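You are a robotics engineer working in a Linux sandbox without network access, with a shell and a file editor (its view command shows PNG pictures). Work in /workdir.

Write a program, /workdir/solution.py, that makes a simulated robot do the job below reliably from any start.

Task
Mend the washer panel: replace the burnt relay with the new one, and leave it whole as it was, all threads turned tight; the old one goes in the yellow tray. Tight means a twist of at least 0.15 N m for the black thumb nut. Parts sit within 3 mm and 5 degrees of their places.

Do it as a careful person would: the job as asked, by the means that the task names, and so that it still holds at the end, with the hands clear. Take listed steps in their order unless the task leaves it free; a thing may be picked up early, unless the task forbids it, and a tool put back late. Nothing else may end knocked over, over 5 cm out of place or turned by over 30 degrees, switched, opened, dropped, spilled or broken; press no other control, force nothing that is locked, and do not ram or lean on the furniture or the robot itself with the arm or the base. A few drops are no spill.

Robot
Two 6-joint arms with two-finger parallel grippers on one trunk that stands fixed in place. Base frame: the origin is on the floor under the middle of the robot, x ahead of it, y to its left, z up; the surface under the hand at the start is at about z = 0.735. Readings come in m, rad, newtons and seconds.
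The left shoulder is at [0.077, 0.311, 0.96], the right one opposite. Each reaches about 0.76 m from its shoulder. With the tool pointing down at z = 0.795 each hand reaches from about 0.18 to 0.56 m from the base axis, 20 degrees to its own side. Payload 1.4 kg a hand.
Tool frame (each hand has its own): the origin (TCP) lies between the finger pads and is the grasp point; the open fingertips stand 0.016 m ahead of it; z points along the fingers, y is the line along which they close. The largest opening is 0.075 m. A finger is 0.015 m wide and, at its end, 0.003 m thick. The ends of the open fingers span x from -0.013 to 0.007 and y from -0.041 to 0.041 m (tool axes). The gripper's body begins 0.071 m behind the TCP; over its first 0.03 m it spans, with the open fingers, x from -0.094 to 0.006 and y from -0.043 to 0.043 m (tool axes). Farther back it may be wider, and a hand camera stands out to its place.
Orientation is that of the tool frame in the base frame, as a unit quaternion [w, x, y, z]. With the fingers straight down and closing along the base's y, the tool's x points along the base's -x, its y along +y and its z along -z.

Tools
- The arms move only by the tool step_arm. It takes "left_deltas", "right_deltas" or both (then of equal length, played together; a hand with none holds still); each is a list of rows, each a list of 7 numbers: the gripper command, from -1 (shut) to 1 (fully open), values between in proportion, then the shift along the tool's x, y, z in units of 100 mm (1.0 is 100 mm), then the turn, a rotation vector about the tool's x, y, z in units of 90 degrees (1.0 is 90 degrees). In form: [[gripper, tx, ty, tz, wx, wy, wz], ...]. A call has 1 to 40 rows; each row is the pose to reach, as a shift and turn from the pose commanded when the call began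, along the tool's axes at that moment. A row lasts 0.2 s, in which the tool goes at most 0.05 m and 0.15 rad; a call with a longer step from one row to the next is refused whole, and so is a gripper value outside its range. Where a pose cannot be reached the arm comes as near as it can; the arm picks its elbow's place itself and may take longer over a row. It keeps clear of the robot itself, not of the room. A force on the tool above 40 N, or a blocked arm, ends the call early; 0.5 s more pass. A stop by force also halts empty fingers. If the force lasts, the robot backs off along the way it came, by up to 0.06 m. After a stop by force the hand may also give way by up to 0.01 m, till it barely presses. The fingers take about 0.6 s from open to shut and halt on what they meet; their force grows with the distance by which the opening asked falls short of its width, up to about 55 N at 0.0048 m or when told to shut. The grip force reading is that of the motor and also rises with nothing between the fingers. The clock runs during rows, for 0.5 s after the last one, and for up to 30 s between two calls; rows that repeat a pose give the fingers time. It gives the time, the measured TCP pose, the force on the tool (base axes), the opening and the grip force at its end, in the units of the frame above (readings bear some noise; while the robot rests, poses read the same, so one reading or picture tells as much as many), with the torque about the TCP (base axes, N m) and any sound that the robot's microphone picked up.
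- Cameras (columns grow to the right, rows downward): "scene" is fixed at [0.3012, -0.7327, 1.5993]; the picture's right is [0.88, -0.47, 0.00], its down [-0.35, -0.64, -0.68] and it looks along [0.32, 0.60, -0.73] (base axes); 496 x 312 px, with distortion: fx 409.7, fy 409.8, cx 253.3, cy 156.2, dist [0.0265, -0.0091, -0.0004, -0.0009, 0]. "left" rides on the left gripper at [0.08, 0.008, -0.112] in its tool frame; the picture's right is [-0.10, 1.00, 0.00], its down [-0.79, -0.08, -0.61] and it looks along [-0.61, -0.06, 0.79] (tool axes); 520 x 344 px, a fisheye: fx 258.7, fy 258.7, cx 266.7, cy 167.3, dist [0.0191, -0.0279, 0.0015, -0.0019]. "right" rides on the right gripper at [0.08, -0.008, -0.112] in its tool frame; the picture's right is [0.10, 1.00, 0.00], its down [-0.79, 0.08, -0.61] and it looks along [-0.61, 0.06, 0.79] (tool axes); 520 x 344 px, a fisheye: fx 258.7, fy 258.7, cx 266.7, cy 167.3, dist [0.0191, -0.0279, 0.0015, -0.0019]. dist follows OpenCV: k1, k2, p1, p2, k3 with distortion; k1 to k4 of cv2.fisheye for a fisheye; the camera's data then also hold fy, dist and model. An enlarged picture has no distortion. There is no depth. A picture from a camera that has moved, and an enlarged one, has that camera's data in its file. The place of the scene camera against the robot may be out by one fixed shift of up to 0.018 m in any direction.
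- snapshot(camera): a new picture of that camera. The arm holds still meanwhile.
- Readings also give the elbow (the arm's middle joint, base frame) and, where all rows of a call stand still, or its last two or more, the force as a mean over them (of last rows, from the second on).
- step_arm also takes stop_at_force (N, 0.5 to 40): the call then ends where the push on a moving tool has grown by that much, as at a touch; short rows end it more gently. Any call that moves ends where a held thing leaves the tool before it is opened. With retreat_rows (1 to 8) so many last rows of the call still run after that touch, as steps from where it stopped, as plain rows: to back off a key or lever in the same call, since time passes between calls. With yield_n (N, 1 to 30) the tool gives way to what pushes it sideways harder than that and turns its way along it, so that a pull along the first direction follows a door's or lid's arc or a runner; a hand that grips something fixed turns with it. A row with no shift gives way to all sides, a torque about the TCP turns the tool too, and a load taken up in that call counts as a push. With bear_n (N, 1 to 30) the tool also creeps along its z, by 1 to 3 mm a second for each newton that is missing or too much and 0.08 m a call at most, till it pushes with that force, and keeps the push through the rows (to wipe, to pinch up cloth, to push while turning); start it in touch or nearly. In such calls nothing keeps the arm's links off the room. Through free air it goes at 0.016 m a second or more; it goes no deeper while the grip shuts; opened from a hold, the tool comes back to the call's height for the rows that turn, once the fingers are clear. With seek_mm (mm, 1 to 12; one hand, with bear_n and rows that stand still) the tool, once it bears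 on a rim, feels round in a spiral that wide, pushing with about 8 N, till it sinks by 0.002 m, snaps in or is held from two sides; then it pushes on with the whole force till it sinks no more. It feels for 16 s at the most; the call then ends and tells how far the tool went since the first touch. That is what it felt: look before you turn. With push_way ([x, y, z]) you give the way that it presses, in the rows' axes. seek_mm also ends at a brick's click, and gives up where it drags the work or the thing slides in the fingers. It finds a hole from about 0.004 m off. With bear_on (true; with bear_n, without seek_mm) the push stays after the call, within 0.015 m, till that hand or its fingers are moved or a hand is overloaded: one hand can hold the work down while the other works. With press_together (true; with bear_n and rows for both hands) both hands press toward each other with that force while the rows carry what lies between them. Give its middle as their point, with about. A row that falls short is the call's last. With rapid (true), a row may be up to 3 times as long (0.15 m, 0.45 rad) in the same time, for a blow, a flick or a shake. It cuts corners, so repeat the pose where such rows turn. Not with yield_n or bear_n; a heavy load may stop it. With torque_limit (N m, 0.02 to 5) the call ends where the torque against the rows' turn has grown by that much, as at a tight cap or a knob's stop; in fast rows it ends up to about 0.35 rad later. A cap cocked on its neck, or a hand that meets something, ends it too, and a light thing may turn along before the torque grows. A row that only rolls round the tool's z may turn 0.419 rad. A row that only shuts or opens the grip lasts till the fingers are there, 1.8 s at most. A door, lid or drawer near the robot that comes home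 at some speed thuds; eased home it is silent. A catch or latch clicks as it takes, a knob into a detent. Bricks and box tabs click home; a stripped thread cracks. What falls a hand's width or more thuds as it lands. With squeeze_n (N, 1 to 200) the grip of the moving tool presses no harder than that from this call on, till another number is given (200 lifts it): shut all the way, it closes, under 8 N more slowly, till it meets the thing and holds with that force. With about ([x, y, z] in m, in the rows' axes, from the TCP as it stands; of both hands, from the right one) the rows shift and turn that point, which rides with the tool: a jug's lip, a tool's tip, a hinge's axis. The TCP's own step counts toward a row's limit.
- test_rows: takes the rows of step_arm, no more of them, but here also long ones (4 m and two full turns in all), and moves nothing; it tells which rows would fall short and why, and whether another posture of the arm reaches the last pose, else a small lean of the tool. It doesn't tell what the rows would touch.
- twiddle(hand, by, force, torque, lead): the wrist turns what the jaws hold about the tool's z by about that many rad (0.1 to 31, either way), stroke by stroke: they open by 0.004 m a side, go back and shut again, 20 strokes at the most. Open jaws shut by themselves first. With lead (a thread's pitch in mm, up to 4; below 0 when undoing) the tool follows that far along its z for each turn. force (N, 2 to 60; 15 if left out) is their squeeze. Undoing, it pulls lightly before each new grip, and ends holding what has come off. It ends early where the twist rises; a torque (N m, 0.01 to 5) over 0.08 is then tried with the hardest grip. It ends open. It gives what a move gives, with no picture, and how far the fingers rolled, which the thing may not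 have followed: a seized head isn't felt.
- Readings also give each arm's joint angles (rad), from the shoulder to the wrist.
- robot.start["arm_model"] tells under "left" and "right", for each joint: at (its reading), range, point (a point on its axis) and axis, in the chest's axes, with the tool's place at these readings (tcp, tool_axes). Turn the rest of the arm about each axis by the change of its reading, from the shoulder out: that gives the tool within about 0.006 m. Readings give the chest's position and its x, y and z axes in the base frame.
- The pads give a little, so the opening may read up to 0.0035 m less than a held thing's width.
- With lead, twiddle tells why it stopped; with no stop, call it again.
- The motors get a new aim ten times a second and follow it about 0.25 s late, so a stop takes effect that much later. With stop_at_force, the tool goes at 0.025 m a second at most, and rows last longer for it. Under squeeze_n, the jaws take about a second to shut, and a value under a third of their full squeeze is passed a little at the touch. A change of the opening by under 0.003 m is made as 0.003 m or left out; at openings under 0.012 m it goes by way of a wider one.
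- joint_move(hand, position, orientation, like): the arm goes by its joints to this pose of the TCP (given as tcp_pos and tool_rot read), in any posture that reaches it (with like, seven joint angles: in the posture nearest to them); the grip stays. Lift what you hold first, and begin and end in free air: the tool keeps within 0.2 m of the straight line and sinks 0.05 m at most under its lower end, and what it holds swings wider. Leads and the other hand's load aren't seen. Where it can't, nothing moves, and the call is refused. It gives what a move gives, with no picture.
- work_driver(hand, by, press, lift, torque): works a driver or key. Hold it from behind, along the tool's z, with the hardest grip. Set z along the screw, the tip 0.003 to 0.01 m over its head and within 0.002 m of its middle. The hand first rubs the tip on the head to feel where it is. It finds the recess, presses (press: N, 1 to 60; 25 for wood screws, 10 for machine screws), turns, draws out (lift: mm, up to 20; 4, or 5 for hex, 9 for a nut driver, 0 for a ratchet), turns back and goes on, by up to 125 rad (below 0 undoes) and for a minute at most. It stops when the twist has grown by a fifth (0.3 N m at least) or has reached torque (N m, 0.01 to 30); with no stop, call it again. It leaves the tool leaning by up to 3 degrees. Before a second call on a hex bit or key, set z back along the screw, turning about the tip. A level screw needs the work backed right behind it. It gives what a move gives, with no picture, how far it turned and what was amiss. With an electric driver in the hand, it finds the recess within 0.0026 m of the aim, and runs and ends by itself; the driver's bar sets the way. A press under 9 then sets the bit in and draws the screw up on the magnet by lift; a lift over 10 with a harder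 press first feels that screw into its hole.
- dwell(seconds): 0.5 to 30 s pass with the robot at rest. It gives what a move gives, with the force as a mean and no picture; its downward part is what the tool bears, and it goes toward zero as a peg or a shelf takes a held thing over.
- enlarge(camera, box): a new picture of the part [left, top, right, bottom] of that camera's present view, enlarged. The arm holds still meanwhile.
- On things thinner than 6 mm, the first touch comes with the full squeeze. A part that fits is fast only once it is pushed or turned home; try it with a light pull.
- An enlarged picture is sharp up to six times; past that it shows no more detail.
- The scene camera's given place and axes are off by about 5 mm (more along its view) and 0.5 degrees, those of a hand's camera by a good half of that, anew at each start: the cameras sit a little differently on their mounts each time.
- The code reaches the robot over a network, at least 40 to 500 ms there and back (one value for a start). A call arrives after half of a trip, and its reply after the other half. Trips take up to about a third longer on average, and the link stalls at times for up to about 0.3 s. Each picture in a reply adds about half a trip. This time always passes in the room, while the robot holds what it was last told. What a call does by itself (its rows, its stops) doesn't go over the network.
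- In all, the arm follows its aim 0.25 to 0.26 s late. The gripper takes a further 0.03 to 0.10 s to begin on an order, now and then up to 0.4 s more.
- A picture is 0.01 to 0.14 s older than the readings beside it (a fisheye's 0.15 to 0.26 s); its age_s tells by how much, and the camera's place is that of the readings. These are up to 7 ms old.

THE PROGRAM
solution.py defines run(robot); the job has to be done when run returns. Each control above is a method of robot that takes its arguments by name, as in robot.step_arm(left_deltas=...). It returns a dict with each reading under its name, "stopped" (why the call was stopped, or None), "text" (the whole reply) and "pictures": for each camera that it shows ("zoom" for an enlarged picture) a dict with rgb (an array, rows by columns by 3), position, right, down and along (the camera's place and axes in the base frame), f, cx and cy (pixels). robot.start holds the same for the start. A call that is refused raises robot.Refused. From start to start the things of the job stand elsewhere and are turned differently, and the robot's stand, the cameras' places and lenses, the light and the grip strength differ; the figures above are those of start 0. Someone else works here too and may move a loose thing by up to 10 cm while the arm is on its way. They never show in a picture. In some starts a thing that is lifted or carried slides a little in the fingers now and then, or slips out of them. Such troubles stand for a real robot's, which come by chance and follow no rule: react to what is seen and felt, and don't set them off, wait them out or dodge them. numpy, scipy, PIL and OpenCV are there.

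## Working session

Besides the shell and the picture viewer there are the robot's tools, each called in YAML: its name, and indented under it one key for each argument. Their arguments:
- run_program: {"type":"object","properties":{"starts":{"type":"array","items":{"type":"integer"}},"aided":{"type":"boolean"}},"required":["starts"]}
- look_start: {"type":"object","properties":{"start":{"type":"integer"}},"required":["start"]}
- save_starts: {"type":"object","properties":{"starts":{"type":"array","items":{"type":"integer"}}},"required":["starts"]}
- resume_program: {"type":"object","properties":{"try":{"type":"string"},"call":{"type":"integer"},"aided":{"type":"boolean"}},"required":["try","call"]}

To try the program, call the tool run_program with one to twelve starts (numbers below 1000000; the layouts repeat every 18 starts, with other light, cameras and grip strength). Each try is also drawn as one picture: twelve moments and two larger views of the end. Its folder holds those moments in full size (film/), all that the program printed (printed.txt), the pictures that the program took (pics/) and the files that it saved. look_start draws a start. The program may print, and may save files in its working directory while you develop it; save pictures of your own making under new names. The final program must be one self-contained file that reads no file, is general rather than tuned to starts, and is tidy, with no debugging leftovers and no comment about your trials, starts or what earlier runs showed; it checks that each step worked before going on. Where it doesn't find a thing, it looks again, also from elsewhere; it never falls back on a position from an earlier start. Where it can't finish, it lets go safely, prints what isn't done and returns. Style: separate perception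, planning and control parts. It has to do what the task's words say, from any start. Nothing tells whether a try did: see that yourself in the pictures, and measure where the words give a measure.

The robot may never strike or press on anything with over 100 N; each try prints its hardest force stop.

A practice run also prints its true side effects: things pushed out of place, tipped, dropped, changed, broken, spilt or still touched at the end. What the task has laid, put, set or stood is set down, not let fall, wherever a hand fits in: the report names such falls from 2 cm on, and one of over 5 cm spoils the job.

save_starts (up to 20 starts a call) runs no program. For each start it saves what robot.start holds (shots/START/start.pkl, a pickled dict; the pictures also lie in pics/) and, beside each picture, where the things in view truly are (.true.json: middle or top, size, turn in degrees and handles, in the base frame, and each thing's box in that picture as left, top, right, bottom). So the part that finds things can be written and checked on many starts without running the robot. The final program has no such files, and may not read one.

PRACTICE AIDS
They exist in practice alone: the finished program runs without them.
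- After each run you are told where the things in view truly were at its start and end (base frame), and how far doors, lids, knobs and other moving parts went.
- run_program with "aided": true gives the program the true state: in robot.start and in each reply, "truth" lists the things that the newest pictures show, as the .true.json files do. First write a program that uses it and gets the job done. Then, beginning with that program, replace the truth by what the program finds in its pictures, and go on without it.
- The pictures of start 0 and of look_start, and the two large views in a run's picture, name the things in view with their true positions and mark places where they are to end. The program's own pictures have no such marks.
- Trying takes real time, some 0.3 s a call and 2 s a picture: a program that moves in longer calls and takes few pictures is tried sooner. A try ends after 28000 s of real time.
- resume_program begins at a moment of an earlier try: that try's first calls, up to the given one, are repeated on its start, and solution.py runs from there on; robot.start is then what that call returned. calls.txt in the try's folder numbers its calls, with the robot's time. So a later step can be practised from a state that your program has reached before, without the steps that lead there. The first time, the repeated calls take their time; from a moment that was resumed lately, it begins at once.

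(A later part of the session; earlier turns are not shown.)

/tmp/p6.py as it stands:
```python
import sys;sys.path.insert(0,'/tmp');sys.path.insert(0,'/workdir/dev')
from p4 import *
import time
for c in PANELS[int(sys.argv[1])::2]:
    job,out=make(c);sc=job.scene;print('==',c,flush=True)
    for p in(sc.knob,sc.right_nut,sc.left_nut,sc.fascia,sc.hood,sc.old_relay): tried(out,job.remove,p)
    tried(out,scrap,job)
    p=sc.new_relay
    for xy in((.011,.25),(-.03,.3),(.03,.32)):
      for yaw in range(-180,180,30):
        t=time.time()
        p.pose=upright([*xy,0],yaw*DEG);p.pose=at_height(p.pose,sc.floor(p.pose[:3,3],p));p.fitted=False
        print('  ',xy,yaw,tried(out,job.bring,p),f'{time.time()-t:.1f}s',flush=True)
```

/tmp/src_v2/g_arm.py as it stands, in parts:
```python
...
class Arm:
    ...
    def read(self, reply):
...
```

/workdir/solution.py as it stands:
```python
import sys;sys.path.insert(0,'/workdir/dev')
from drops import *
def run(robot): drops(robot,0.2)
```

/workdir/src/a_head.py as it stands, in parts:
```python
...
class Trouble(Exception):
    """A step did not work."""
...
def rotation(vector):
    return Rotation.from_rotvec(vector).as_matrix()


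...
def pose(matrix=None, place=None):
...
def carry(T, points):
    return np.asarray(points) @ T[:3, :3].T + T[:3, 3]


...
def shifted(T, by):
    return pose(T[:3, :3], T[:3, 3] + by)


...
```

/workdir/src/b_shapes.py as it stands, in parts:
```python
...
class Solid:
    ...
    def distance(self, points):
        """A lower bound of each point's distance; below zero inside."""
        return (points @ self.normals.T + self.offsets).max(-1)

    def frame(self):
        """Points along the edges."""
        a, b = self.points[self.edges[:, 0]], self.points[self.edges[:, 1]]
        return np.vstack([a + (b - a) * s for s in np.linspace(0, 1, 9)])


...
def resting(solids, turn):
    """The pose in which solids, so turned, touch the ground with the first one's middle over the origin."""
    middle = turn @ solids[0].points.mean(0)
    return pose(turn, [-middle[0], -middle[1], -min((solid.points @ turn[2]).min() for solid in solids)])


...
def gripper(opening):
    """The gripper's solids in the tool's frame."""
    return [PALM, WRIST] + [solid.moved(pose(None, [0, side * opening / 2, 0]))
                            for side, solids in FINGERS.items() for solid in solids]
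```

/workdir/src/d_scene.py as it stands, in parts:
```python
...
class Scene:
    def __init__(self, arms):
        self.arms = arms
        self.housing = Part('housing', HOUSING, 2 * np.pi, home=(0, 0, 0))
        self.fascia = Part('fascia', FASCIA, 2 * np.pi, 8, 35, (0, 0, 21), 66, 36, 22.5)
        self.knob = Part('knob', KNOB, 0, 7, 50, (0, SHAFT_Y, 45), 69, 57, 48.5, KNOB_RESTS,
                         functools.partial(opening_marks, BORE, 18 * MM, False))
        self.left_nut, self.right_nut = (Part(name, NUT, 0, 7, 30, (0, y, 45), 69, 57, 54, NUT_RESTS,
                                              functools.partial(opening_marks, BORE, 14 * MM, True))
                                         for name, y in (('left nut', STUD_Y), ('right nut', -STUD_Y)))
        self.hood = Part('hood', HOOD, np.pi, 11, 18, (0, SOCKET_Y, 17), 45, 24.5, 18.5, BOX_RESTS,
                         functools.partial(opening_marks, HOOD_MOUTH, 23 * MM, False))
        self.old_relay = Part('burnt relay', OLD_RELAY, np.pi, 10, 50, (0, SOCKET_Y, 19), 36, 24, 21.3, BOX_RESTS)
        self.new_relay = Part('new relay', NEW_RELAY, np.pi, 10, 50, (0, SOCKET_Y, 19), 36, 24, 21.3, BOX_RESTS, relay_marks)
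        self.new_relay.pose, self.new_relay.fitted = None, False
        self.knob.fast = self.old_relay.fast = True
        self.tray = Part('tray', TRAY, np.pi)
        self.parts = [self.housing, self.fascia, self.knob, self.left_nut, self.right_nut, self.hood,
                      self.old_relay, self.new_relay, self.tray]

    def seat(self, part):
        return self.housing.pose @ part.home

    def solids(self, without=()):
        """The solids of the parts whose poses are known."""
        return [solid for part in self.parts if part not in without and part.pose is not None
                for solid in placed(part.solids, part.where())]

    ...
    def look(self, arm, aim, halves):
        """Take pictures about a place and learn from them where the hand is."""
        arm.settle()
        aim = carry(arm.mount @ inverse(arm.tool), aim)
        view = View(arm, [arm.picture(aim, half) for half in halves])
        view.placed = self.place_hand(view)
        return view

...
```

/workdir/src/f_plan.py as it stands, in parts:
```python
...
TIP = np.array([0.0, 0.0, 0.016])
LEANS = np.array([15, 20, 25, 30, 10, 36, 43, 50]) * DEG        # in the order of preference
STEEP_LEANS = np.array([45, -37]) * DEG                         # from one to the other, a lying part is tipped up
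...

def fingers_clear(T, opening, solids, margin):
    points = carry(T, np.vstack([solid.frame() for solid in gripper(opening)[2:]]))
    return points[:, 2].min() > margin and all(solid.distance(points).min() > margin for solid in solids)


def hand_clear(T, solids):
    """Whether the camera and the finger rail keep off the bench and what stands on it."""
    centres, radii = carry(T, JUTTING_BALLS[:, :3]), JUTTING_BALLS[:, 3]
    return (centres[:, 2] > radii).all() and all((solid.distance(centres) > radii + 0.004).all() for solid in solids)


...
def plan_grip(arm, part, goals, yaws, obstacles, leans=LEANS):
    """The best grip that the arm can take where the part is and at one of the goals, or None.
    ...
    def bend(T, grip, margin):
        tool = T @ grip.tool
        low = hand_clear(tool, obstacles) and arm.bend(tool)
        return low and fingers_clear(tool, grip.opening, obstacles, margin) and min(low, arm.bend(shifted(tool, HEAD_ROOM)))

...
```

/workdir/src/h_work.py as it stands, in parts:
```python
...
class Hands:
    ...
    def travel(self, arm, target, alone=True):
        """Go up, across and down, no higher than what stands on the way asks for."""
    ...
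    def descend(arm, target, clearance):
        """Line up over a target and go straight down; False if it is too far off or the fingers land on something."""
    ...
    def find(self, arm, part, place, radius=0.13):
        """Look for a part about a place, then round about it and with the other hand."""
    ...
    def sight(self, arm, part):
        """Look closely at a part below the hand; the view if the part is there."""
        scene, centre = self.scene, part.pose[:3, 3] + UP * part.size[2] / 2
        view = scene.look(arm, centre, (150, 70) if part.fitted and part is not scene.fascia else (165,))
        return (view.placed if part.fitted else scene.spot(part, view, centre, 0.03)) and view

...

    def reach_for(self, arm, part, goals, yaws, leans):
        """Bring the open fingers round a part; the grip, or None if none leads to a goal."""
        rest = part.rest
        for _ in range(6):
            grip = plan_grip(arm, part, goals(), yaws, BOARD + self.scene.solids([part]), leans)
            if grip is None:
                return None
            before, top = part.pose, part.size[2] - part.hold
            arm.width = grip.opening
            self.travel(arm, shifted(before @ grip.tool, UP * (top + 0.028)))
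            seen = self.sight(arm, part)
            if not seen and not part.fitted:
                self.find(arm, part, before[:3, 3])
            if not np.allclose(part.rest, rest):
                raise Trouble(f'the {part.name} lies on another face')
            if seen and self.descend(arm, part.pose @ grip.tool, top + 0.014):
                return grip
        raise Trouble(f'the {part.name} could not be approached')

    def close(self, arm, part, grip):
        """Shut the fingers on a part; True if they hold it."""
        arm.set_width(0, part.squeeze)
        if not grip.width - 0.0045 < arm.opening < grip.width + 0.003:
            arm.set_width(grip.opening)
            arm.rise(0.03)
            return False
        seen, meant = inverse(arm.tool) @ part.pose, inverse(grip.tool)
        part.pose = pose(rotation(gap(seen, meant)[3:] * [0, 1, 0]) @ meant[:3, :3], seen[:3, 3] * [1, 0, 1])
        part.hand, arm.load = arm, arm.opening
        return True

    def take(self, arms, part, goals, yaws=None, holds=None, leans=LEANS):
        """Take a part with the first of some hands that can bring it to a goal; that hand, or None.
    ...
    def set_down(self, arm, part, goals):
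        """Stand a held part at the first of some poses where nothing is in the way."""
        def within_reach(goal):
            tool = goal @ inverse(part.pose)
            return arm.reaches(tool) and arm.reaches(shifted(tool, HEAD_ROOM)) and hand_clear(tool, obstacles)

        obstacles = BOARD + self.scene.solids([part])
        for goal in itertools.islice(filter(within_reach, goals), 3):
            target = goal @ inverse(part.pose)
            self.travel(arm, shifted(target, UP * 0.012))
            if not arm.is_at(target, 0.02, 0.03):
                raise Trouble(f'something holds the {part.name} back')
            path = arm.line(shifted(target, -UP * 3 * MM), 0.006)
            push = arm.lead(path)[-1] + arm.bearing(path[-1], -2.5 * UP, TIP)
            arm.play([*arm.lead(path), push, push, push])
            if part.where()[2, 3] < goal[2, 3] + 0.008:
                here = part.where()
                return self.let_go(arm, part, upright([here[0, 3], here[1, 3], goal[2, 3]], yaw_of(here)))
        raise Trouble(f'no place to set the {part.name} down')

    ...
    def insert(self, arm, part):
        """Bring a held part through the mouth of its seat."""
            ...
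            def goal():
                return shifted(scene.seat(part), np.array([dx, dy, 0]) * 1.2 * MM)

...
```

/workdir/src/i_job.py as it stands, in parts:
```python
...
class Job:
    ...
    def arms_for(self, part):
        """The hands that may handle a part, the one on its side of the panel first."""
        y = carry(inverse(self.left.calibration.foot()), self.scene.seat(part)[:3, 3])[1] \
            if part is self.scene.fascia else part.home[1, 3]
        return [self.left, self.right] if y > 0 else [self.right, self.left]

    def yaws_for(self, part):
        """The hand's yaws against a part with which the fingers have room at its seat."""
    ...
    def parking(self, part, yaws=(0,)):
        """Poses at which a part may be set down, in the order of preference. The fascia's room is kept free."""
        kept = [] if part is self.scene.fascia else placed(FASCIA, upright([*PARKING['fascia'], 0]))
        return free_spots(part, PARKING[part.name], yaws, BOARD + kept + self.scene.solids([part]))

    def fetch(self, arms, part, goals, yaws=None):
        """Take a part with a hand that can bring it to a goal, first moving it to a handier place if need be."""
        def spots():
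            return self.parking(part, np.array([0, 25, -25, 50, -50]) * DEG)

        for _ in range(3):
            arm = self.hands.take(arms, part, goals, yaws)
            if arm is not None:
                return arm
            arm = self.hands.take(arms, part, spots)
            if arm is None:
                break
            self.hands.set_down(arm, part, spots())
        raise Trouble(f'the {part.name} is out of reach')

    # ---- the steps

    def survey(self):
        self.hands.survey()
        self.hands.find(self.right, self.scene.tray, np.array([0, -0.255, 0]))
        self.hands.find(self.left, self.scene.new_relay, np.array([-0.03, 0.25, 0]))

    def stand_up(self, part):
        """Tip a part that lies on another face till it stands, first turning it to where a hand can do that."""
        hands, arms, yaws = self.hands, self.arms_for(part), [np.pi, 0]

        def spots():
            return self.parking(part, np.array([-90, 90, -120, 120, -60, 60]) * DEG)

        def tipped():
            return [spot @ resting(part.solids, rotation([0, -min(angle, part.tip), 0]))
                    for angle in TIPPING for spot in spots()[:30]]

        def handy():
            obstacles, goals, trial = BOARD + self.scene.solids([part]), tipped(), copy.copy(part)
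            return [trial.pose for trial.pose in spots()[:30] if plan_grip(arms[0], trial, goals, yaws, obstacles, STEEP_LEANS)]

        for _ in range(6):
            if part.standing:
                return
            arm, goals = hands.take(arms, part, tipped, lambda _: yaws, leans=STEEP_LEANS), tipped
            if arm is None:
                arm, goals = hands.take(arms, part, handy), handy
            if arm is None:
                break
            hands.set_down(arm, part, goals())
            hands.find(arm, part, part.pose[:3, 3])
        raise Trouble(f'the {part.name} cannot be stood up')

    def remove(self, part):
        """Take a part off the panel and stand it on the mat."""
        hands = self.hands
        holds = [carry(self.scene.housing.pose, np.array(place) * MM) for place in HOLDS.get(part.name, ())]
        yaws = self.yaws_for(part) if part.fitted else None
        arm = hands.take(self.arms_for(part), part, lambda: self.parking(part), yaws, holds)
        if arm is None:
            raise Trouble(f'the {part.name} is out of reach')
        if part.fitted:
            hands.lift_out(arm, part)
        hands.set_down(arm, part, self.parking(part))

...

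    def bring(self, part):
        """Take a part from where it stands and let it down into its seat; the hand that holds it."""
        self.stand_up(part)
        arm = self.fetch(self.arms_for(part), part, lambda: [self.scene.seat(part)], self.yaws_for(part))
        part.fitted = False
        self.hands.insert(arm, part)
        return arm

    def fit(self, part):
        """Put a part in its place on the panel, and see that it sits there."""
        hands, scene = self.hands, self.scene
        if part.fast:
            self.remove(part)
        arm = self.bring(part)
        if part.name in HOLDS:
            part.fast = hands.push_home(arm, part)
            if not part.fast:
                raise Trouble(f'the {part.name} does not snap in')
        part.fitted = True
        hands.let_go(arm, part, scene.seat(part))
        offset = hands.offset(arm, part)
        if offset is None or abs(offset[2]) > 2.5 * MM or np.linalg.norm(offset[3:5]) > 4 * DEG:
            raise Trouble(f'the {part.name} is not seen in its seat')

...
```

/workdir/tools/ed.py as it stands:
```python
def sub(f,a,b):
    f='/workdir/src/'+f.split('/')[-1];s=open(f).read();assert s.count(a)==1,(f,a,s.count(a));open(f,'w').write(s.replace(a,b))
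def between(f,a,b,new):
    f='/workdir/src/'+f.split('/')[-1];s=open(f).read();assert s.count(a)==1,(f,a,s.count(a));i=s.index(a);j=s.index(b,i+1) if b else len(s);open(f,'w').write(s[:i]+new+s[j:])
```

```bash
cd /workdir; rm -rf /tmp/src_v3; cp -r src /tmp/src_v3; cat tools/ed.py; cat > /tmp/e1.py <<'E'
import sys;sys.path.insert(0,'/workdir/tools')
from ed import *
between('src/f_plan.py','def fingers_clear(','def hand_clear(','''def fingers_clear(T, grip, solids, margin):
    """Whether the open fingers keep off the bench and the solids, and would shut on none of them."""
    points = carry(T, np.vstack([solid.frame() for solid in gripper(grip.opening)[2:]]))
    swept = carry(T, TIP + [(x, side * y, 0) for x in (-5 * MM, 0, 6 * MM) for side in (-1, 1)
                            for y in np.arange(grip.width / 2, grip.opening / 2, MM)])
    return points[:, 2].min() > margin and all(solid.distance(points).min() > margin
                                               and solid.distance(swept).min() > -0.5 * MM for solid in solids)


''')
sub('src/f_plan.py','fingers_clear(tool, grip.opening, obstacles, margin)','fingers_clear(tool, grip, obstacles, margin)')
between('src/h_work.py','    def reach_for(','    def close(','''    def reach_for(self, arm, part, goals, yaws, leans):
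        """Bring the open fingers round a part; the grip, or None if none leads to a goal.

        A part that keeps its place, though the looks differ on how it lies, is taken as last seen.
        """
        places = []
        for _ in range(6):
            grip = plan_grip(arm, part, goals(), yaws, BOARD + self.scene.solids([part]), leans)
            if grip is None:
                return None
            rest, top = part.rest, part.size[2] - part.hold
            places.append(part.pose[:3, 3])
            arm.width = grip.opening
            self.travel(arm, shifted(part.pose @ grip.tool, UP * (top + 0.028)))
            if len(places) % 3 == 0 and np.ptp(places[-3:], axis=0).max() < 0.012 and not part.fitted:
                self.scene.look(arm, places[-1], (165,))
            elif not self.sight(arm, part):
                if not part.fitted:
                    self.find(arm, part, places[-1])
                continue
            if np.allclose(part.rest, rest) and self.descend(arm, part.pose @ grip.tool, top + 0.014):
                return grip
        raise Trouble(f'the {part.name} could not be approached')

''')
sub('src/h_work.py','arm.opening < grip.width + 0.003:','arm.opening < grip.width + 0.0015:')
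sub('src/h_work.py','''        for goal in itertools.islice(filter(within_reach, goals), 3):
''','''        for short, goal in zip((0.008, 0.014, 0.02), filter(within_reach, goals)):
''')
sub('src/h_work.py','goal[2, 3] + 0.008:','goal[2, 3] + short:')
sub('src/d_scene.py',"(0, SOCKET_Y, 19), 36, 24, 21.3, BOX_RESTS)\n        self.new","(0, SOCKET_Y, 19), 36, 24, 21.3, BOX_RESTS[1:2])\n        self.new")
between('src/i_job.py','    def fetch(','    # ---- the steps','''    def handy(self, arms, part, spots, goals, yaws, leans=LEANS):
        """Those of some spots from which one of the hands could bring a part to a goal."""
        obstacles, trial = BOARD + self.scene.solids([part]), copy.copy(part)
        return [trial.pose for trial.pose in spots
                if any(plan_grip(arm, trial, goals, yaws and yaws(arm), obstacles, leans) for arm in arms)]

    def move(self, arms, part, spots):
        """Stand a part at one of some spots, among the first few if that can be done; False if none can be reached."""
        for count in (6, 20, len(spots)):
            arm = self.hands.take(arms, part, lambda: spots[:count])
            if arm is not None:
                self.hands.set_down(arm, part, spots)
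                return True
        return False

    def fetch(self, arms, part, goals, yaws=None):
        """Take a part with a hand that can bring it to a goal, first moving it to a handier place if need be."""
        for _ in range(3):
            arm = self.hands.take(arms, part, goals, yaws)
            if arm is not None:
                return arm
            spots = self.parking(part, np.array([0, 25, -25, 50, -50]) * DEG)
            if not self.move(arms, part, self.handy(arms, part, spots[:40], goals(), yaws)) \\
                    and not self.move(arms, part, spots):
                break
        raise Trouble(f'the {part.name} is out of reach')

''')
between('src/i_job.py','    def stand_up(','    def remove(','''    def stand_up(self, part):
        """Tip a part that lies on another face till it stands, first turning it to where a hand can do that."""
        hands, arms = self.hands, self.arms_for(part)

        def yaws(_):
            return [np.pi, 0]

        def spots():
            return self.parking(part, np.array([-90, 90, -120, 120, -60, 60]) * DEG)[:30]

        def tipped():
            return [spot @ resting(part.solids, rotation([0, -min(angle, part.tip), 0]))
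                    for angle in TIPPING for spot in spots()]

        for _ in range(6):
            if part.standing:
                return
            arm = hands.take(arms, part, tipped, yaws, leans=STEEP_LEANS)
            if arm is not None:
                hands.set_down(arm, part, tipped())
                hands.find(arm, part, part.pose[:3, 3])
            elif not self.move(arms, part, self.handy(arms[:1], part, spots(), tipped(), yaws, STEEP_LEANS)):
                break
        raise Trouble(f'the {part.name} cannot be stood up')

''')
between('src/i_job.py','    def bring(','    def fit(','''    def bring(self, part):
        """Take a part from where it stands and let it down into its seat; the hand that holds it."""
        def goals():
            if not part.standing:
                raise Trouble(f'the {part.name} lies on another face')
            return [self.scene.seat(part)]

        self.stand_up(part)
        arm = self.fetch(self.arms_for(part), part, goals, self.yaws_for(part))
        part.fitted = False
        self.hands.insert(arm, part)
        return arm

''')
E
python3 /tmp/e1.py && sed -i 's/for yaw in range(-180,180,30)/for yaw in range(-180,180,45)/' /tmp/p6.py && (python3 /tmp/p6.py 0 > /tmp/o0.txt &) ; timeout 550 python3 /tmp/p6.py 1 > /tmp/o1.txt; sleep 10; head -26 /tmp/o0.txt; grep -E "==|TROUBLE" /tmp/o0.txt /tmp/o1.txt | cut -c1-150; cat /tmp/o[01].txt | grep -oE "[0-9.]+s$" | sort -n | tail -3
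```

```text
def sub(f,a,b):
    f='/workdir/src/'+f.split('/')[-1];s=open(f).read();assert s.count(a)==1,(f,a,s.count(a));open(f,'w').write(s.replace(a,b))
def between(f,a,b,new):
    f='/workdir/src/'+f.split('/')[-1];s=open(f).read();assert s.count(a)==1,(f,a,s.count(a));i=s.index(a);j=s.index(b,i+1) if b else len(s);open(f,'w').write(s[:i]+new+s[j:])
== (0.53, -0.015)
   (0.011, 0.25) -180 l15b1.1 >(-125,300)b2.0 l15b2.1 >seat b0.9 0.9s
   (0.011, 0.25) -135 l15b1.3 >(-125,300)b2.0 l15b2.1 >seat b0.9 0.8s
   (0.011, 0.25) -90 l15b1.1 >seat b0.9 0.0s
   (0.011, 0.25) -45 l15b1.3 >seat b0.9 0.0s
   (0.011, 0.25) 0 l15b1.3 >seat b0.9 0.0s
   (0.011, 0.25) 45 l15b1.2 >seat b0.9 0.0s
   (0.011, 0.25) 90 l15b1.3 >(-125,300)b2.0 l15b2.1 >seat b0.9 0.7s
   (0.011, 0.25) 135 l15b1.2 >(-125,300)b2.0 l15b2.1 >seat b0.9 0.9s
   (-0.03, 0.3) -180 l15b1.5 >(-125,300)b2.0 l15b2.1 >seat b0.9 0.9s
   (-0.03, 0.3) -135 l15b1.6 >(-125,300)b2.0 l15b2.1 >seat b0.9 0.8s
   (-0.03, 0.3) -90 l15b1.5 >seat b0.9 0.0s
   (-0.03, 0.3) -45 l15b1.6 >seat b0.9 0.0s
   (-0.03, 0.3) 0 l15b1.6 >seat b0.9 0.0s
   (-0.03, 0.3) 45 l15b1.6 >seat b0.9 0.0s
   (-0.03, 0.3) 90 l15b1.6 >(-125,300)b2.0 l15b2.1 >seat b0.9 0.8s
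   (-0.03, 0.3) 135 l15b1.6 >(-125,300)b2.0 l15b2.1 >seat b0.9 0.9s
   (0.03, 0.32) -180 l15b1.0 >(-125,300)b2.0 l15b2.1 >seat b0.9 0.9s
   (0.03, 0.32) -135 l15b1.1 >(-125,300)b2.0 l15b2.1 >seat b0.9 0.9s
   (0.03, 0.32) -90 l20b0.9 >seat b1.1 0.0s
   (0.03, 0.32) -45 l15b1.1 >seat b0.9 0.0s
   (0.03, 0.32) 0 l15b1.2 >seat b0.9 0.0s
   (0.03, 0.32) 45 l15b1.1 >seat b0.9 0.0s
   (0.03, 0.32) 90 l15b1.0 >seat b0.9 0.0s
   (0.03, 0.32) 135 l15b1.1 >(-125,300)b2.0 l15b2.1 >seat b0.9 0.8s
== (0.48, -0.065)
/tmp/o0.txt:== (0.53, -0.015)
/tmp/o0.txt:== (0.48, -0.065)
/tmp/o0.txt:== (0.53, -0.065)
/tmp/o0.txt:== (0.48, -0.015)
/tmp/o1.txt:== (0.53, 0.085)
/tmp/o1.txt:== (0.48, 0.085)
/tmp/o1.txt:== (0.48, 0.035)
3.5s
3.6s
3.6s
```

```bash
cd /workdir; cat /tmp/p5.py | head -30; (python3 /tmp/p4.py 0 > /tmp/o0.txt &) ; timeout 560 python3 /tmp/p4.py 1 > /tmp/o1.txt; sleep 15; cat /tmp/o0.txt /tmp/o1.txt | cut -c1-260 | grep -E "==|TROUBLE|NO|unreach"; grep -c . /tmp/o0.txt /tmp/o1.txt; head -16 /tmp/o0.txt | cut -c1-200
```

```text
import sys;sys.path.insert(0,'/tmp')
from p4 import *
c=PANELS[int(sys.argv[1])];print('==',c)
for name,k,place,yaws in [('new_relay',1,(-.03,.27,.009),(163,108,-20)),('new_relay',3,(-.1,.23,0),(30,)),('hood',1,(-.125,.24,0),(0,100)),('hood',2,(-.06,.19,.009),(-129,)),('hood',3,(-.125,.24,0),(0,)),('knob',1,(-.125,-.185,0),(0,100)),('knob',2,(-.125,-.185,0),(0,)),('right_nut',1,(-.125,-.245,0),(0,100)),('left_nut',2,(-.125,.182,0),(40,)),('left_nut',3,(-.125,.182,0),(0,))]:
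    for yaw in yaws:
        job,out=make(c);sc=job.scene;p=getattr(sc,name)
        later={'new_relay':[],'hood':['knob','right_nut','left_nut','fascia'],'left_nut':['knob','right_nut'],'right_nut':['knob'],'knob':[]}[name]
        for n in later: q=getattr(sc,n);q.pose=upright([*PARKING[q.name],0]);q.fitted=False
        if name!='new_relay': sc.new_relay.pose=sc.seat(sc.new_relay)
        p.lay(p.rests[k]);p.pose=upright(place,yaw*DEG);p.fitted=p.fast=False;t0=time.time()
        print(' ',name,f'tip {p.tip/DEG:.0f} yaw {yaw}:',tried(out,job.stand_up,p),f'{time.time()-t0:.0f}s',flush=True)
== (0.53, -0.015)
== (0.48, -0.065)
== (0.53, -0.065)
== (0.48, -0.015)
== (0.53, 0.085)
== (0.48, 0.085)
== (0.48, 0.035)
/tmp/o0.txt:60
/tmp/o1.txt:45
== (0.53, -0.015)
  retrace looks [True, True, True, True, True, True, True] [np.float64(75.0), np.float64(75.0)]
  off knob r15b1.0 >(-125,-185)b2.1
  off right nut r15b1.2 >(-125,-245)b2.1
  off left nut l15b1.1 >(-125,182)b2.0
  off fascia r30b0.9 >(-140,0)b1.8
  off hood l15b0.9 >(-125,240)b2.1
  off burnt relay l15b0.9 >(-62,-10)b0.9
  scrap moves 8/8 [] r15b1.2 >(0,-255)b1.4
  on new relay moves 10/10 [] l15b1.6 >seat b0.9
  on hood moves 12/12 [] l15b2.1 >seat b0.9
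  on fascia moves 4/4 [] r30b1.8 >seat b0.9
  on left nut moves 12/12 [] l15b2.0 >seat b1.1
  on right nut moves 11/11 [] r15b2.1 >seat b1.2
  on knob moves 11/11 [] r15b2.1 >seat b1.0
== (0.48, -0.065)
```

```bash
cd /workdir; (timeout 500 python3 /tmp/p5.py 0 > /tmp/o0.txt 2>&1 &) ; timeout 500 python3 /tmp/p5.py 2 > /tmp/o1.txt 2>&1; sleep 10; cat /tmp/o0.txt /tmp/o1.txt | cut -c1-200; cat tools/build.sh
```

```text
== (0.53, -0.015)
  new_relay tip 90 yaw 163: l45b2.3 >(-125,248)b1.5 0s
  new_relay tip 90 yaw 108: l45b1.7 >(-125,248)b1.5 0s
  new_relay tip 90 yaw -20: l15b1.6 >(-125,240)b2.0 l37b1.5 >(-125,232)b2.0 2s
  new_relay tip 180 yaw 30: l15b1.9 >(-125,240)b2.0 l37b1.5 >(-125,233)b2.0 l37b1.5 >(-125,232)b2.0 2s
  hood tip 90 yaw 0: l15b2.1 >(-125,240)b2.0 l37b1.4 >(-125,226)b2.0 2s
  hood tip 90 yaw 100: l45b2.1 >(-132,228)b1.4 0s
  hood tip 90 yaw -129: l45b1.8 >(-133,226)b1.4 0s
  hood tip 180 yaw 0: l15b2.1 >(-125,240)b2.0 l37b1.4 >(-125,229)b2.0 l15b2.1 >(-125,240)b2.1 l45b2.1 >(-132,228)b1.4 3s
  knob tip 90 yaw 0: r15b2.1 >(-125,-185)b1.9 r45b2.0 >(-125,-201)b1.4 2s
  knob tip 90 yaw 100: r37b1.6 >(-125,-169)b2.0 0s
  knob tip 180 yaw 0: r15b2.1 >(-125,-185)b1.9 r45b2.0 >(-125,-191)b1.4 r45b2.0 >(-125,-201)b1.4 3s
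  right_nut tip 49 yaw 0: r15b2.1 >(-125,-245)b2.0 r45b1.9 >(-125,-255)b1.9 2s
  right_nut tip 49 yaw 100: r45b1.9 >(-125,-255)b1.9 0s
  left_nut tip 90 yaw 40: l15b2.0 >(-125,182)b2.0 l45b2.0 >(-125,194)b1.3 2s
  left_nut tip 180 yaw 0: l15b2.0 >(-125,182)b1.9 l37b1.2 >(-125,179)b2.0 l37b1.2 >(-125,170)b2.0 2s
== (0.48, -0.065)
  new_relay tip 90 yaw 163: l45b2.5 >(-125,248)b1.5 0s
  new_relay tip 90 yaw 108: l45b2.1 >(-125,248)b1.5 0s
  new_relay tip 90 yaw -20: l15b1.8 >(-125,240)b2.2 l37b1.5 >(-125,232)b2.3 2s
  new_relay tip 180 yaw 30: l36b2.4 >(-125,240)b2.6 l45b2.3 >(-125,247)b1.5 l45b2.3 >(-125,248)b1.5 2s
  hood tip 90 yaw 0: l15b2.2 >(-125,240)b2.1 l37b1.8 >(-125,226)b2.3 2s
  hood tip 90 yaw 100: l45b2.4 >(-132,228)b1.8 0s
  hood tip 90 yaw -129: l45b1.8 >(-133,226)b1.8 0s
  hood tip 180 yaw 0: l15b2.2 >(-125,240)b2.1 l37b1.8 >(-125,229)b2.3 l15b2.2 >(-125,240)b2.2 l45b2.1 >(-132,228)b1.8 3s
  knob tip 90 yaw 0: r15b2.3 >(-125,-185)b2.2 r45b2.2 >(-125,-201)b1.9 2s
  knob tip 90 yaw 100: r37b2.0 >(-125,-169)b2.2 0s
  knob tip 180 yaw 0: r15b2.3 >(-125,-185)b2.2 r45b2.2 >(-125,-191)b1.8 r45b2.2 >(-125,-201)b1.9 3s
  right_nut tip 49 yaw 0: r15b2.4 >(-125,-245)b2.2 r37b2.0 >(-125,-255)b2.2 2s
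  right_nut tip 49 yaw 100: r45b2.2 >(-125,-255)b2.2 0s
  left_nut tip 90 yaw 40: l37b1.4 >(-125,170)b2.3 0s
  left_nut tip 180 yaw 0: l15b2.1 >(-125,182)b2.0 l37b1.2 >(-125,179)b2.3 r45b1.8 >(-131,253)b1.0 3s
#!/bin/bash
cd /workdir
python3 - <<'P'
import glob
open('solution.py','w').write('\n\n\n'.join(open(f).read().strip('\n') for f in sorted(glob.glob('src/[a-z]_*.py')))+'\n')
P
python3 -m py_compile solution.py && wc solution.py
```

```bash
cd /workdir; bash tools/build.sh; awk 'length>120{print FILENAME": "FNR": "length}' solution.py; python3 - <<'E'
import ast,re,collections
s=open('solution.py').read();t=ast.parse(s)
names=collections.Counter(re.findall(r'[A-Za-z_]\w*',s))
defs=set()
for n in ast.walk(t):
    if isinstance(n,(ast.FunctionDef,ast.ClassDef)): 
        defs.add(n.name)
        if isinstance(n,ast.FunctionDef):
            used={x.id for x in ast.walk(n) if isinstance(x,ast.Name) and isinstance(x.ctx,ast.Load)}
            st={x.id for x in ast.walk(n) if isinstance(x,ast.Name) and isinstance(x.ctx,ast.Store)}|{a.arg for a in n.args.args}
            u=st-used-{'_','self'}
            if u: print('unused in',n.name,u)
    if isinstance(n,ast.Name) and isinstance(n.ctx,ast.Store): defs.add(n.id)
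    if isinstance(n,ast.Attribute) and isinstance(n.ctx,ast.Store): defs.add(n.attr)
    if isinstance(n,(ast.Import,ast.ImportFrom)): defs|={a.asname or a.name for a in n.names}
print([d for d in defs if names[d]<2])
E
cat src/a_head.py; grep -n "open(\|print(" solution.py
```

```text
  2182  13710 109831 solution.py
solution.py: 242: 121
solution.py: 524: 123
solution.py: 579: 123
solution.py: 633: 125
solution.py: 694: 122
solution.py: 695: 121
solution.py: 729: 121
solution.py: 733: 121
solution.py: 786: 126
solution.py: 999: 123
solution.py: 1139: 122
solution.py: 1234: 122
solution.py: 1317: 136
solution.py: 1821: 123
solution.py: 1838: 123
solution.py: 1926: 121
unused in scrap {'scene'}
[]
"""Mend the washer panel: take it apart, swap the relay and put it together again.

Places are in the kit board's frame: the origin lies on the bench under the middle of the
panel, x points away from the robot, y to its left and z up. The hand cameras give each
hand's true pose in that frame by matching the edges of a shape model of the kit.
"""
import copy
import functools
import itertools

import cv2
import numpy as np
from scipy.ndimage import gaussian_filter1d, maximum_filter
from scipy.signal import fftconvolve
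from scipy.spatial import ConvexHull
from scipy.spatial.transform import Rotation

MM = 0.001
DEG = np.pi / 180
UP = np.array([0.0, 0.0, 1.0])


class Trouble(Exception):
    """A step did not work."""


# ======================================================================================
# Geometry
# ======================================================================================

def rotation(vector):
    return Rotation.from_rotvec(vector).as_matrix()


def turn_of(matrix):
    return Rotation.from_matrix(matrix).as_rotvec()


def pose(matrix=None, place=None):
    T = np.eye(4)
    if matrix is not None:
        T[:3, :3] = matrix
    if place is not None:
        T[:3, 3] = place
    return T


def inverse(T):
    return pose(T[:3, :3].T, -T[:3, :3].T @ T[:3, 3])


def carry(T, points):
    return np.asarray(points) @ T[:3, :3].T + T[:3, 3]


def twist(x):
    return pose(rotation(x[3:]), x[:3])


def upright(place, yaw=0.0):
    return pose(rotation(UP * yaw), place)


def shifted(T, by):
    return pose(T[:3, :3], T[:3, 3] + by)


def at_height(T, z):
    return shifted(T, UP * (z - T[2, 3]))


def nudged(T, x):
    """T moved by x[:3] and turned about its own origin by x[3:], both in the outer axes."""
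    return pose(rotation(x[3:]) @ T[:3, :3], T[:3, 3] + x[:3])


def gap(target, T):
    """The nudge that takes T to the target."""
    return np.r_[target[:3, 3] - T[:3, 3], turn_of(target[:3, :3] @ T[:3, :3].T)]


def swivelled(T, centre, angle):
    """T turned about the upright line through a point."""
    return upright(centre, angle) @ pose(None, -np.array(centre)) @ T


def level(angle):
    return np.array([np.cos(angle), np.sin(angle), 0.0])


def yaw_of(T):
    return np.arctan2(T[1, 0] - T[0, 1], T[0, 0] + T[1, 1])


def wrap(angle, period=2 * np.pi):
    return (angle + period / 2) % period - period / 2


def skew(v):
    return np.array([[0, -v[2], v[1]], [v[2], 0, -v[0]], [-v[1], v[0], 0]])


def squared(matrix):
    u, _, vt = np.linalg.svd(matrix)
    return u @ vt


512:def read_print(picture, T, turns, reach=6):
545:    legible = np.clip((read_print(picture, T, (0, np.pi))[0] - 0.5) / 0.6, -0.5, 0.5)
877:            legible, printed = read_print(view.pictures[0], view.board @ guess, np.arange(0, 360, 6) * DEG, 70)
2159:            print(f'Trouble: {trouble}')
2180:            print('Not done: ' + '; '.join(name for name, *_ in steps[done:]) + '.')
2182:    print('The panel is mended.')
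```

```bash
cd /workdir; cat src/c_edges.py
```

```text
# ======================================================================================
# Perception: matching shapes to pictures (all in the camera's frame)
# ======================================================================================

HUE_FIRST = (np.eye(3) - 0.6 / 3).astype(np.float32)      # plays brightness down, and shadows with it
SHADOW = 0.45                                             # share of the light left in a shadow
BLOOM = 0.3                                               # px by which light spreads into dark
SLACK = [0.6 * MM, 0.6 * MM, 0.004]                       # how a part lies in a seat that has some play


class Picture:
    """An enlarged, hence undistorted, picture."""

    def __init__(self, data):
        self.rgb = data['rgb'].astype(np.float32)
        self.f = data['f']
        self.centre = np.array([data['cx'], data['cy']])
        self.size = np.array(self.rgb.shape[1::-1])

    def pixels(self, points):
        return points[..., :2] / points[..., 2:] * self.f + self.centre

    def rays(self, pixels):
        return np.c_[(pixels - self.centre) / self.f, np.ones(len(pixels))]

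    def colours(self, pixels):
        pixels = pixels.astype(np.float32)
        return cv2.remap(self.rgb, pixels[..., 0], pixels[..., 1], cv2.INTER_LINEAR,
                         borderMode=cv2.BORDER_REPLICATE)


def camera_pose(data):
    return pose(squared(np.array([data['right'], data['down'], data['along']]).T), data['position'])


def cast(solids, rays):
    """Depth, index of the solid (-1 for none) and face normal that each ray meets."""
    depth, which, normal = np.full(len(rays), np.inf), np.full(len(rays), -1), np.zeros((len(rays), 3))
    for i, solid in enumerate(solids):
        z = solid.points[:, 2:]
        if z.max() < 0.01:
            continue
        near = np.arange(len(rays))
        if z.min() > 0.01:
            seen = solid.points[:, :2] / z
            near = near[((rays[:, :2] >= seen.min(0)) & (rays[:, :2] <= seen.max(0))).all(1)]
        if not len(near):
            continue
        slope = rays[near] @ solid.normals.T
        t = -solid.offsets / np.where(np.abs(slope) < 1e-12, 1e-12, slope)
        entries = np.where(slope < 0, t, -np.inf)
        face, entry = entries.argmax(1), entries.max(1)
        hit = (entry <= np.where(slope < 0, np.inf, t).min(1)) & (entry > 0) & (entry < depth[near])
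        near = near[hit]
        depth[near], which[near], normal[near] = entry[hit], i, solid.normals[face[hit]]
    return depth, which, normal


def shade(solids, which, normal, up):
    colours = np.array([solid.colour for solid in solids] + [MAT])
    return colours[which] * np.where(which < 0, 1, 0.68 + 0.32 * (normal @ up))[:, None]


def outline(picture, solids, others, up, step=7.0):
    """Points on the solids' visible edges, their normals in the picture, the colour steps there and their solids.

    Each has two steps: with what lies behind the edge lit, and in shadow. Zero stands for any step.
    """
    points, ways, owner = [np.zeros((0, 3))], [np.zeros((0, 3))], [np.zeros(0, int)]
    for i, solid in enumerate(solids):
        if solid.dull:
            continue
        front = solid.offsets[solid.edges[:, 2:]] > 0
        shown = (front[:, 0] != front[:, 1]) | (front[:, 0] & solid.crease)
        a, b = solid.points[solid.edges[shown, 0]], solid.points[solid.edges[shown, 1]]
        if not len(a):
            continue
        length = np.linalg.norm(b - a, axis=1) * picture.f / np.maximum((a[:, 2] + b[:, 2]) / 2, 0.12)
        ends = np.cumsum(length)
        marks = np.arange(step / 2, ends[-1], step)
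        k = np.searchsorted(ends, marks)
        points.append(b[k] + (a - b)[k] * ((ends[k] - marks) / length[k])[:, None])
        ways.append((b - a)[k])
        owner.append(np.full(len(k), i))
    points, ways, owner = np.vstack(points), np.vstack(ways), np.concatenate(owner)
    pixels = picture.pixels(points)
    keep = (points[:, 2] > 0.04) & ((pixels > 4) & (pixels < picture.size - 5)).all(1)
    points, ways, owner, pixels = points[keep], ways[keep], owner[keep], pixels[keep]
    along = ways[:, :2] - points[:, :2] / points[:, 2:] * ways[:, 2:]
    normals = along[:, ::-1] * [-1, 1] / (np.linalg.norm(along, axis=1)[:, None] + 1e-12)
    probes = pixels + np.array([-2.5, -0.15, 0.15, 2.5])[:, None, None] * normals
    everything = solids + others
    depth, which, faces = cast(everything, picture.rays(probes.reshape(-1, 2)))
    colour = shade(everything, which, faces, up).reshape(4, -1, 3)
    behind = depth.reshape(4, -1)[1:3] - points[:, 2]
    own = (which.reshape(4, -1)[1:3] == owner) & (behind < MM)
    steps = np.linalg.norm(np.diff(colour, axis=0), axis=2)
    shiny = np.array([solid.shiny for solid in solids])[owner]
    keep = own.any(0) & (behind.min(0) > -MM) & (steps[0] < 25) & ((steps[1] > 40) | shiny) & (steps[2] < 25)
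    dimmed = colour[1:3] * np.where(own, 1, SHADOW)[..., None]
    jumps = np.stack([colour[2] - colour[1], dimmed[1] - dimmed[0]], 1) * ~shiny[:, None, None]
    return points[keep], normals[keep], jumps[keep], owner[keep]


def find_edges(picture, pixels, normals, jumps, reach):
    """How far along each normal the expected colour step lies, and how well it shows (0 to 1)."""
    offsets = np.arange(-reach - 4, reach + 4.1)
    line = pixels[:, None] + offsets[None, :, None] * normals[:, None]
    aside = (normals[:, ::-1] * [1, -1])[:, None]
    profile = sum(picture.colours(line + k * aside) for k in range(-2, 3)) / 5
    slope = gaussian_filter1d(profile @ HUE_FIRST, 1.1, axis=1, order=1)[:, 3:-3]
    jumps = jumps @ HUE_FIRST
    offsets = offsets[4:-4]
    size, change = np.linalg.norm(jumps, axis=2, keepdims=True), np.linalg.norm(slope, axis=2)[:, None]
    rise = np.where(size > 0, np.einsum('nrc,nkc->nkr', slope, jumps / (size + 1e-6)), change)
    before, here, after = rise[..., :-2], rise[..., 1:-1], rise[..., 2:]
    likeness = here / (change[..., 1:-1] + 1e-6)
    strength = np.clip(here / (0.12 * np.maximum(size, [[20], [40]])), 0, 1)
    peak = (here >= before) & (here > after) & (likeness > [[0.55], [0.7]]) & (here > 1.2) & (strength > 0.25)
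    strength *= [[1], [0.7]]
    score = peak * strength * likeness * np.exp(-0.5 * (offsets / reach) ** 2)
    best = np.arange(len(pixels)), *np.unravel_index(score.reshape(len(pixels), -1).argmax(1), score.shape[1:])
    a, b, c = before[best], here[best], after[best]
    found = score[best] > 0
    distance = offsets[best[2]] + 0.5 * (a - c) / np.minimum(a - 2 * b + c, -1e-6) + BLOOM * np.sign(jumps[:, 0].sum(1))
    return distance * found, strength[best] * found


class Match:
    """A fitted pose; count edge points, a share of all that should show, agree with it."""

    def __init__(self, T, count=0, share=0.0, spread=None, slides=None):
        self.pose, self.count, self.share, self.spread, self.slides = T, count, share, spread, slides


def slid(slides):
    return [upright([x, y, 0], yaw) for x, y, yaw in slides.reshape(-1, 3)]


def fit_shape(pictures, solids, T, others, up, freedom, reaches=(10, 6, 3, 3), pivot=None, step=7.0, loose=()):
    """Refine the pose T of a shape. Freedom is how far it may stray along and about the pivot's axes.

    Each loose group of solids belongs to the shape, but may slide a little in its level plane.
    """
    pivot = np.eye(4) if pivot is None else pivot
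    prior, moved = np.diag(1 / np.r_[freedom, SLACK * len(loose)] ** 2), np.zeros(6 + 3 * len(loose))
    group = np.repeat(np.arange(-1, len(loose)), [len(solids), *map(len, loose)])
    for reach in reaches:
        shape, frame, rows = placed(solids, T), T @ pivot, []
        for body, slide in zip(loose, slid(moved[6:])):
            shape += placed(body, T @ slide)
        for picture in pictures:
            points, normals, jumps, owner = outline(picture, shape, others, up, step)
            if not len(points):
                continue
            span = max(3, round(reach * (picture.f / pictures[0].f) ** 0.7))
            distance, weight = find_edges(picture, picture.pixels(points), normals, jumps, span)
            pull = np.c_[normals, -(normals * points[:, :2]).sum(1) / points[:, 2]] * (picture.f / points[:, 2:])
            sliding = np.c_[pull @ T[:3, :2], np.cross(points - T[:3, 3], pull) @ T[:3, 2]]
            rows.append(np.column_stack([pull @ frame[:3, :3], np.cross(points - frame[:3, 3], pull) @ frame[:3, :3],
                                         *[sliding * (group[owner, None] == k) for k in range(len(loose))],
                                         distance, weight, np.full(len(points), span),
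                                         np.maximum(1.3, 0.35 * MM * picture.f / points[:, 2])]))
        if not rows:
            return Match(T)
        rows = np.vstack(rows)
        J, (distance, weight, span, tolerance) = rows[:, :-4], rows[:, -4:].T
        change = np.zeros(len(moved))
        for width in np.geomspace(0.6, 0.15, 8):
            trust = 0.4 * weight / (1 + ((distance - J @ change) / np.maximum(width * span, 0.7)) ** 2) ** 2
            information = J.T @ (J * trust[:, None]) + prior
            change = np.linalg.solve(information, J.T @ (trust * distance) - prior @ moved)
        moved += change
        T = frame @ twist(change[:6]) @ inverse(pivot)
    good = (weight > 0) & (np.abs(distance - J @ change) < tolerance)
    return Match(T, int(good.sum()), float(good.mean()), np.linalg.inv(information), moved[6:])


def sweep(picture, solids, starts, others, up, frame, ranges, keep=1, step=12.0, blur=2.5):
    """Try a grid of shifts and turns in the given frame from some poses; those whose edges match best."""
    soft = cv2.GaussianBlur(picture.rgb @ HUE_FIRST, (0, 0), blur)
    slopes = np.concatenate([cv2.Sobel(soft, -1, 1, 0), cv2.Sobel(soft, -1, 0, 1)], 2) / 8
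    slopes /= np.linalg.norm(slopes, axis=2, keepdims=True) + 4 / blur
    cells = np.stack(np.meshgrid(*[np.arange(np.size(r)) for r in ranges], indexing='ij'), -1).reshape(-1, 6)
    grid = np.stack([np.atleast_1d(r)[c] for r, c in zip(ranges, cells.T)], 1).astype(float)
    found = []
    for T in starts:
        points, normals, jumps, _ = outline(picture, placed(solids, T), others, up, step)
        jumps = jumps @ HUE_FIRST
        jumps *= [[1], [0.85]] / (np.linalg.norm(jumps, axis=2, keepdims=True) + 1e-6)
        wanted = np.concatenate([normals[:, None, :1] * jumps, normals[:, None, 1:] * jumps], 2).astype(np.float32)
        local, scores, shiny = carry(inverse(frame), points), [], ~jumps.any((1, 2))
        for part in np.array_split(grid, len(grid) // 500 + 1):
            tried = carry(frame, local @ rotation(part[:, 3:]).transpose(0, 2, 1) + part[:, None, :3])
            pixels = np.rint(picture.pixels(tried)).astype(int)
            inside = ((pixels >= 0) & (pixels < picture.size)).all(2)
            pixels = np.clip(pixels, 0, picture.size - 1)
            there = slopes[pixels[..., 1], pixels[..., 0]]
            agreement = np.maximum(*[np.einsum('knc,nc->kn', there, wanted[:, k]) for k in range(2)])
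            across = there[:, shiny, :3] * normals[shiny, :1] + there[:, shiny, 3:] * normals[shiny, 1:]
            agreement[:, shiny] = np.linalg.norm(across, axis=2)
            scores.append((np.maximum(agreement, 0) ** 2 * inside).sum(1) / (len(points) + 3))
        scores = np.concatenate(scores)
        for _ in range(keep):
            best = scores.argmax()
            found.append((scores[best], frame @ twist(grid[best]) @ inverse(frame) @ T))
            scores[np.abs(cells - cells[best]).max(1) <= 2] = -1
    return [T for _, T in sorted(found, key=lambda entry: -entry[0])[:keep]]


def likeness(rgb, colour):
    """How well colours agree, from 0 to 1. Brightness counts for little, as glare and shade change it."""
    difference = rgb - colour
    bright = difference.mean(-1)
    strength = np.linalg.norm(colour - colour.mean(-1, keepdims=True), axis=-1)
    hue = np.linalg.norm(difference - bright[..., None], axis=-1) / (10 + 0.3 * strength)
    return np.exp(-0.5 * (hue ** 2 + (bright / 55) ** 2))


def white_balance(picture, solids, up):
    """The gains that turn the picture's colours into the model's, judged on the board and the mat."""
    pixels = np.array(list(itertools.product(*[np.linspace(5, size - 6, 36) for size in picture.size])))
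    _, which, normal = cast(solids, picture.rays(pixels))
    model, seen = shade(solids, which, normal, up), picture.colours(pixels[None])[0]
    usable = (model.min(1) > 100) & (seen.max(1) < 250) & (seen[:, 2] > 0.95 * seen[:, 0]) & (seen.min(1) > 40)
    return np.median(model[usable] / seen[usable], axis=0) if usable.sum() > 30 else np.ones(3)


def blobs(score, footprint, yaws):
    """How well, and at which yaw, a footprint (corners, in cells) covers a high score and is ringed by a low one."""
    radius = int(np.linalg.norm(footprint, axis=1).max()) + 6
    best, turn = np.full(score.shape, -1.0, np.float32), np.zeros(score.shape)
    for yaw in yaws:
        inner = np.zeros((2 * radius + 1,) * 2, np.uint8)
        corners = (footprint @ rotation(UP * yaw)[:2, :2].T)[:, ::-1] + radius
        cv2.fillConvexPoly(inner, cv2.convexHull(np.rint(corners * 16).astype(np.int32)), 1, shift=4)
        ring = cv2.dilate(inner, np.ones((11, 11), np.uint8)) - cv2.dilate(inner, np.ones((3, 3), np.uint8))
        here = cv2.filter2D(score, -1, (inner / inner.sum() - ring / ring.sum()).astype(np.float32),
                            borderType=cv2.BORDER_CONSTANT)
        turn[here > best] = yaw
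        best = np.maximum(best, here)
    return best, turn


def circles(image, radius):
    """How well the edges about each cell run in a circle."""
    slope = cv2.Sobel(image, -1, 1, 0) + 1j * cv2.Sobel(image, -1, 0, 1)
    way = (slope ** 2).sum(2) / ((np.abs(slope) ** 2).sum(2) + 20 ** 2)
    marks = np.arange(-int(radius) - 3, int(radius) + 4)
    offset = marks + 1j * marks[:, None]
    ring = np.exp(-0.5 * (np.abs(offset) - radius) ** 2)
    return fftconvolve(way, ring / ring.sum() * np.exp(-2j * np.angle(offset)), 'same').real


def peaks(score, keep):
    """The cells of the highest peaks; one near the middle counts for more."""
    cells, radius = np.argwhere((score == maximum_filter(score, 11)) & (score > 0.06)), len(score) / 2
    worth = score[tuple(cells.T)] / (1 + ((cells / radius - 1) ** 2).sum(1))
    return [tuple(cells[k]) for k in np.argsort(-worth)[:keep]]


def read_print(picture, T, turns, reach=6):
    """How well the relay's print shows (up to 1), in light or shade, and the pose at which it does.

    It is sought at some turns from T, and within a reach of so many fifths of a millimetre.
    """
    sheet, found = np.zeros((61, 61), np.float32), []
    for stroke in RELAY_PRINT:
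        cv2.polylines(sheet, [np.int32(16 * (30 + np.array(stroke) * [5, -5]))], False, 1, shift=4)
    y, x = np.meshgrid(*[np.arange(30 + reach, -31 - reach, -1) * MM / 5] * 2)
    for turned in (T @ upright([0, 0, 0], turn) for turn in turns):
        green = picture.colours(picture.pixels(carry(turned, np.stack([x, y, np.full_like(x, 17 * MM)], -1))))[..., 1]
        ink = cv2.morphologyEx(np.log(green + 5), cv2.MORPH_TOPHAT, np.ones((11, 11)))
        scores = cv2.matchTemplate(*[cv2.GaussianBlur(image, (0, 0), 1.5) for image in (ink, sheet)], cv2.TM_CCOEFF_NORMED)
        _, score, _, (column, row) = cv2.minMaxLoc(scores)
        found.append((score, turned @ pose(None, np.array([reach - row, reach - column, 0]) * MM / 5)))
    return max(found, key=lambda entry: entry[0])


def facing(T, point, way=1):
    """How well, from 0 to 1, the camera sees a face of a part at T that looks up (1) or down (-1)."""
    sight = carry(T, point)
    return np.clip(5 * (-way * T[:3, 2] @ sight / np.linalg.norm(sight) - 0.15), 0, 1)


def relay_marks(picture, T, others):
    """How far the print and the pins speak for a relay at T (above 0) or against it. What is hidden says nothing."""
    pins = np.array([pin.points.mean(0) - UP * 0.6 * MM for pin in RELAY_PINS])
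    spots = pins[:, None] + np.array(list(itertools.product((-0.4, 0, 0.4), (-0.5, 0, 0.5), (-0.3, 0.3)))) * MM
    left, middle, right = (picture.colours(picture.pixels(carry(T, spots + [0, aside * MM, 0]))).mean(-1) + 5
                           for aside in (-2.2, 0, 2.2))
    contrast = np.log(middle / np.maximum(left, right)).max(1)
    pins = carry(T, pins)
    shown = cast(placed(NEW_RELAY[:1], T) + others, pins / pins[:, 2:])[0] > pins[:, 2]
    legible = np.clip((read_print(picture, T, (0, np.pi))[0] - 0.5) / 0.6, -0.5, 0.5)
    return facing(T, UP * 17 * MM) * legible + np.mean(shown * (np.clip(contrast / 0.3, 0, 1) - 0.5))


def opening_marks(edge, height, through, picture, T, others):
    """The same for a part with an opening in its bottom, which may go through to its top."""
    outward, worth = edge / np.linalg.norm(edge, axis=1)[:, None] * 1.3 * MM, 0.0
    for z, way, is_open in ((0, -1, True), (height, 1, through)):
        points = carry(T, np.array([edge - outward, edge + outward]) + UP * z)
        inner, outer = np.log(picture.colours(picture.pixels(points))[..., 0] + 10)
        shown = cast(others, points[0] / points[0, :, 2:])[0] > points[0, :, 2]
        contrast = np.clip((outer - inner) / 0.25, 0, 1)
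        worth += facing(T, UP * z, way) * np.mean(shown * (contrast - 0.5 if is_open else -0.5 * contrast))
    return worth
```

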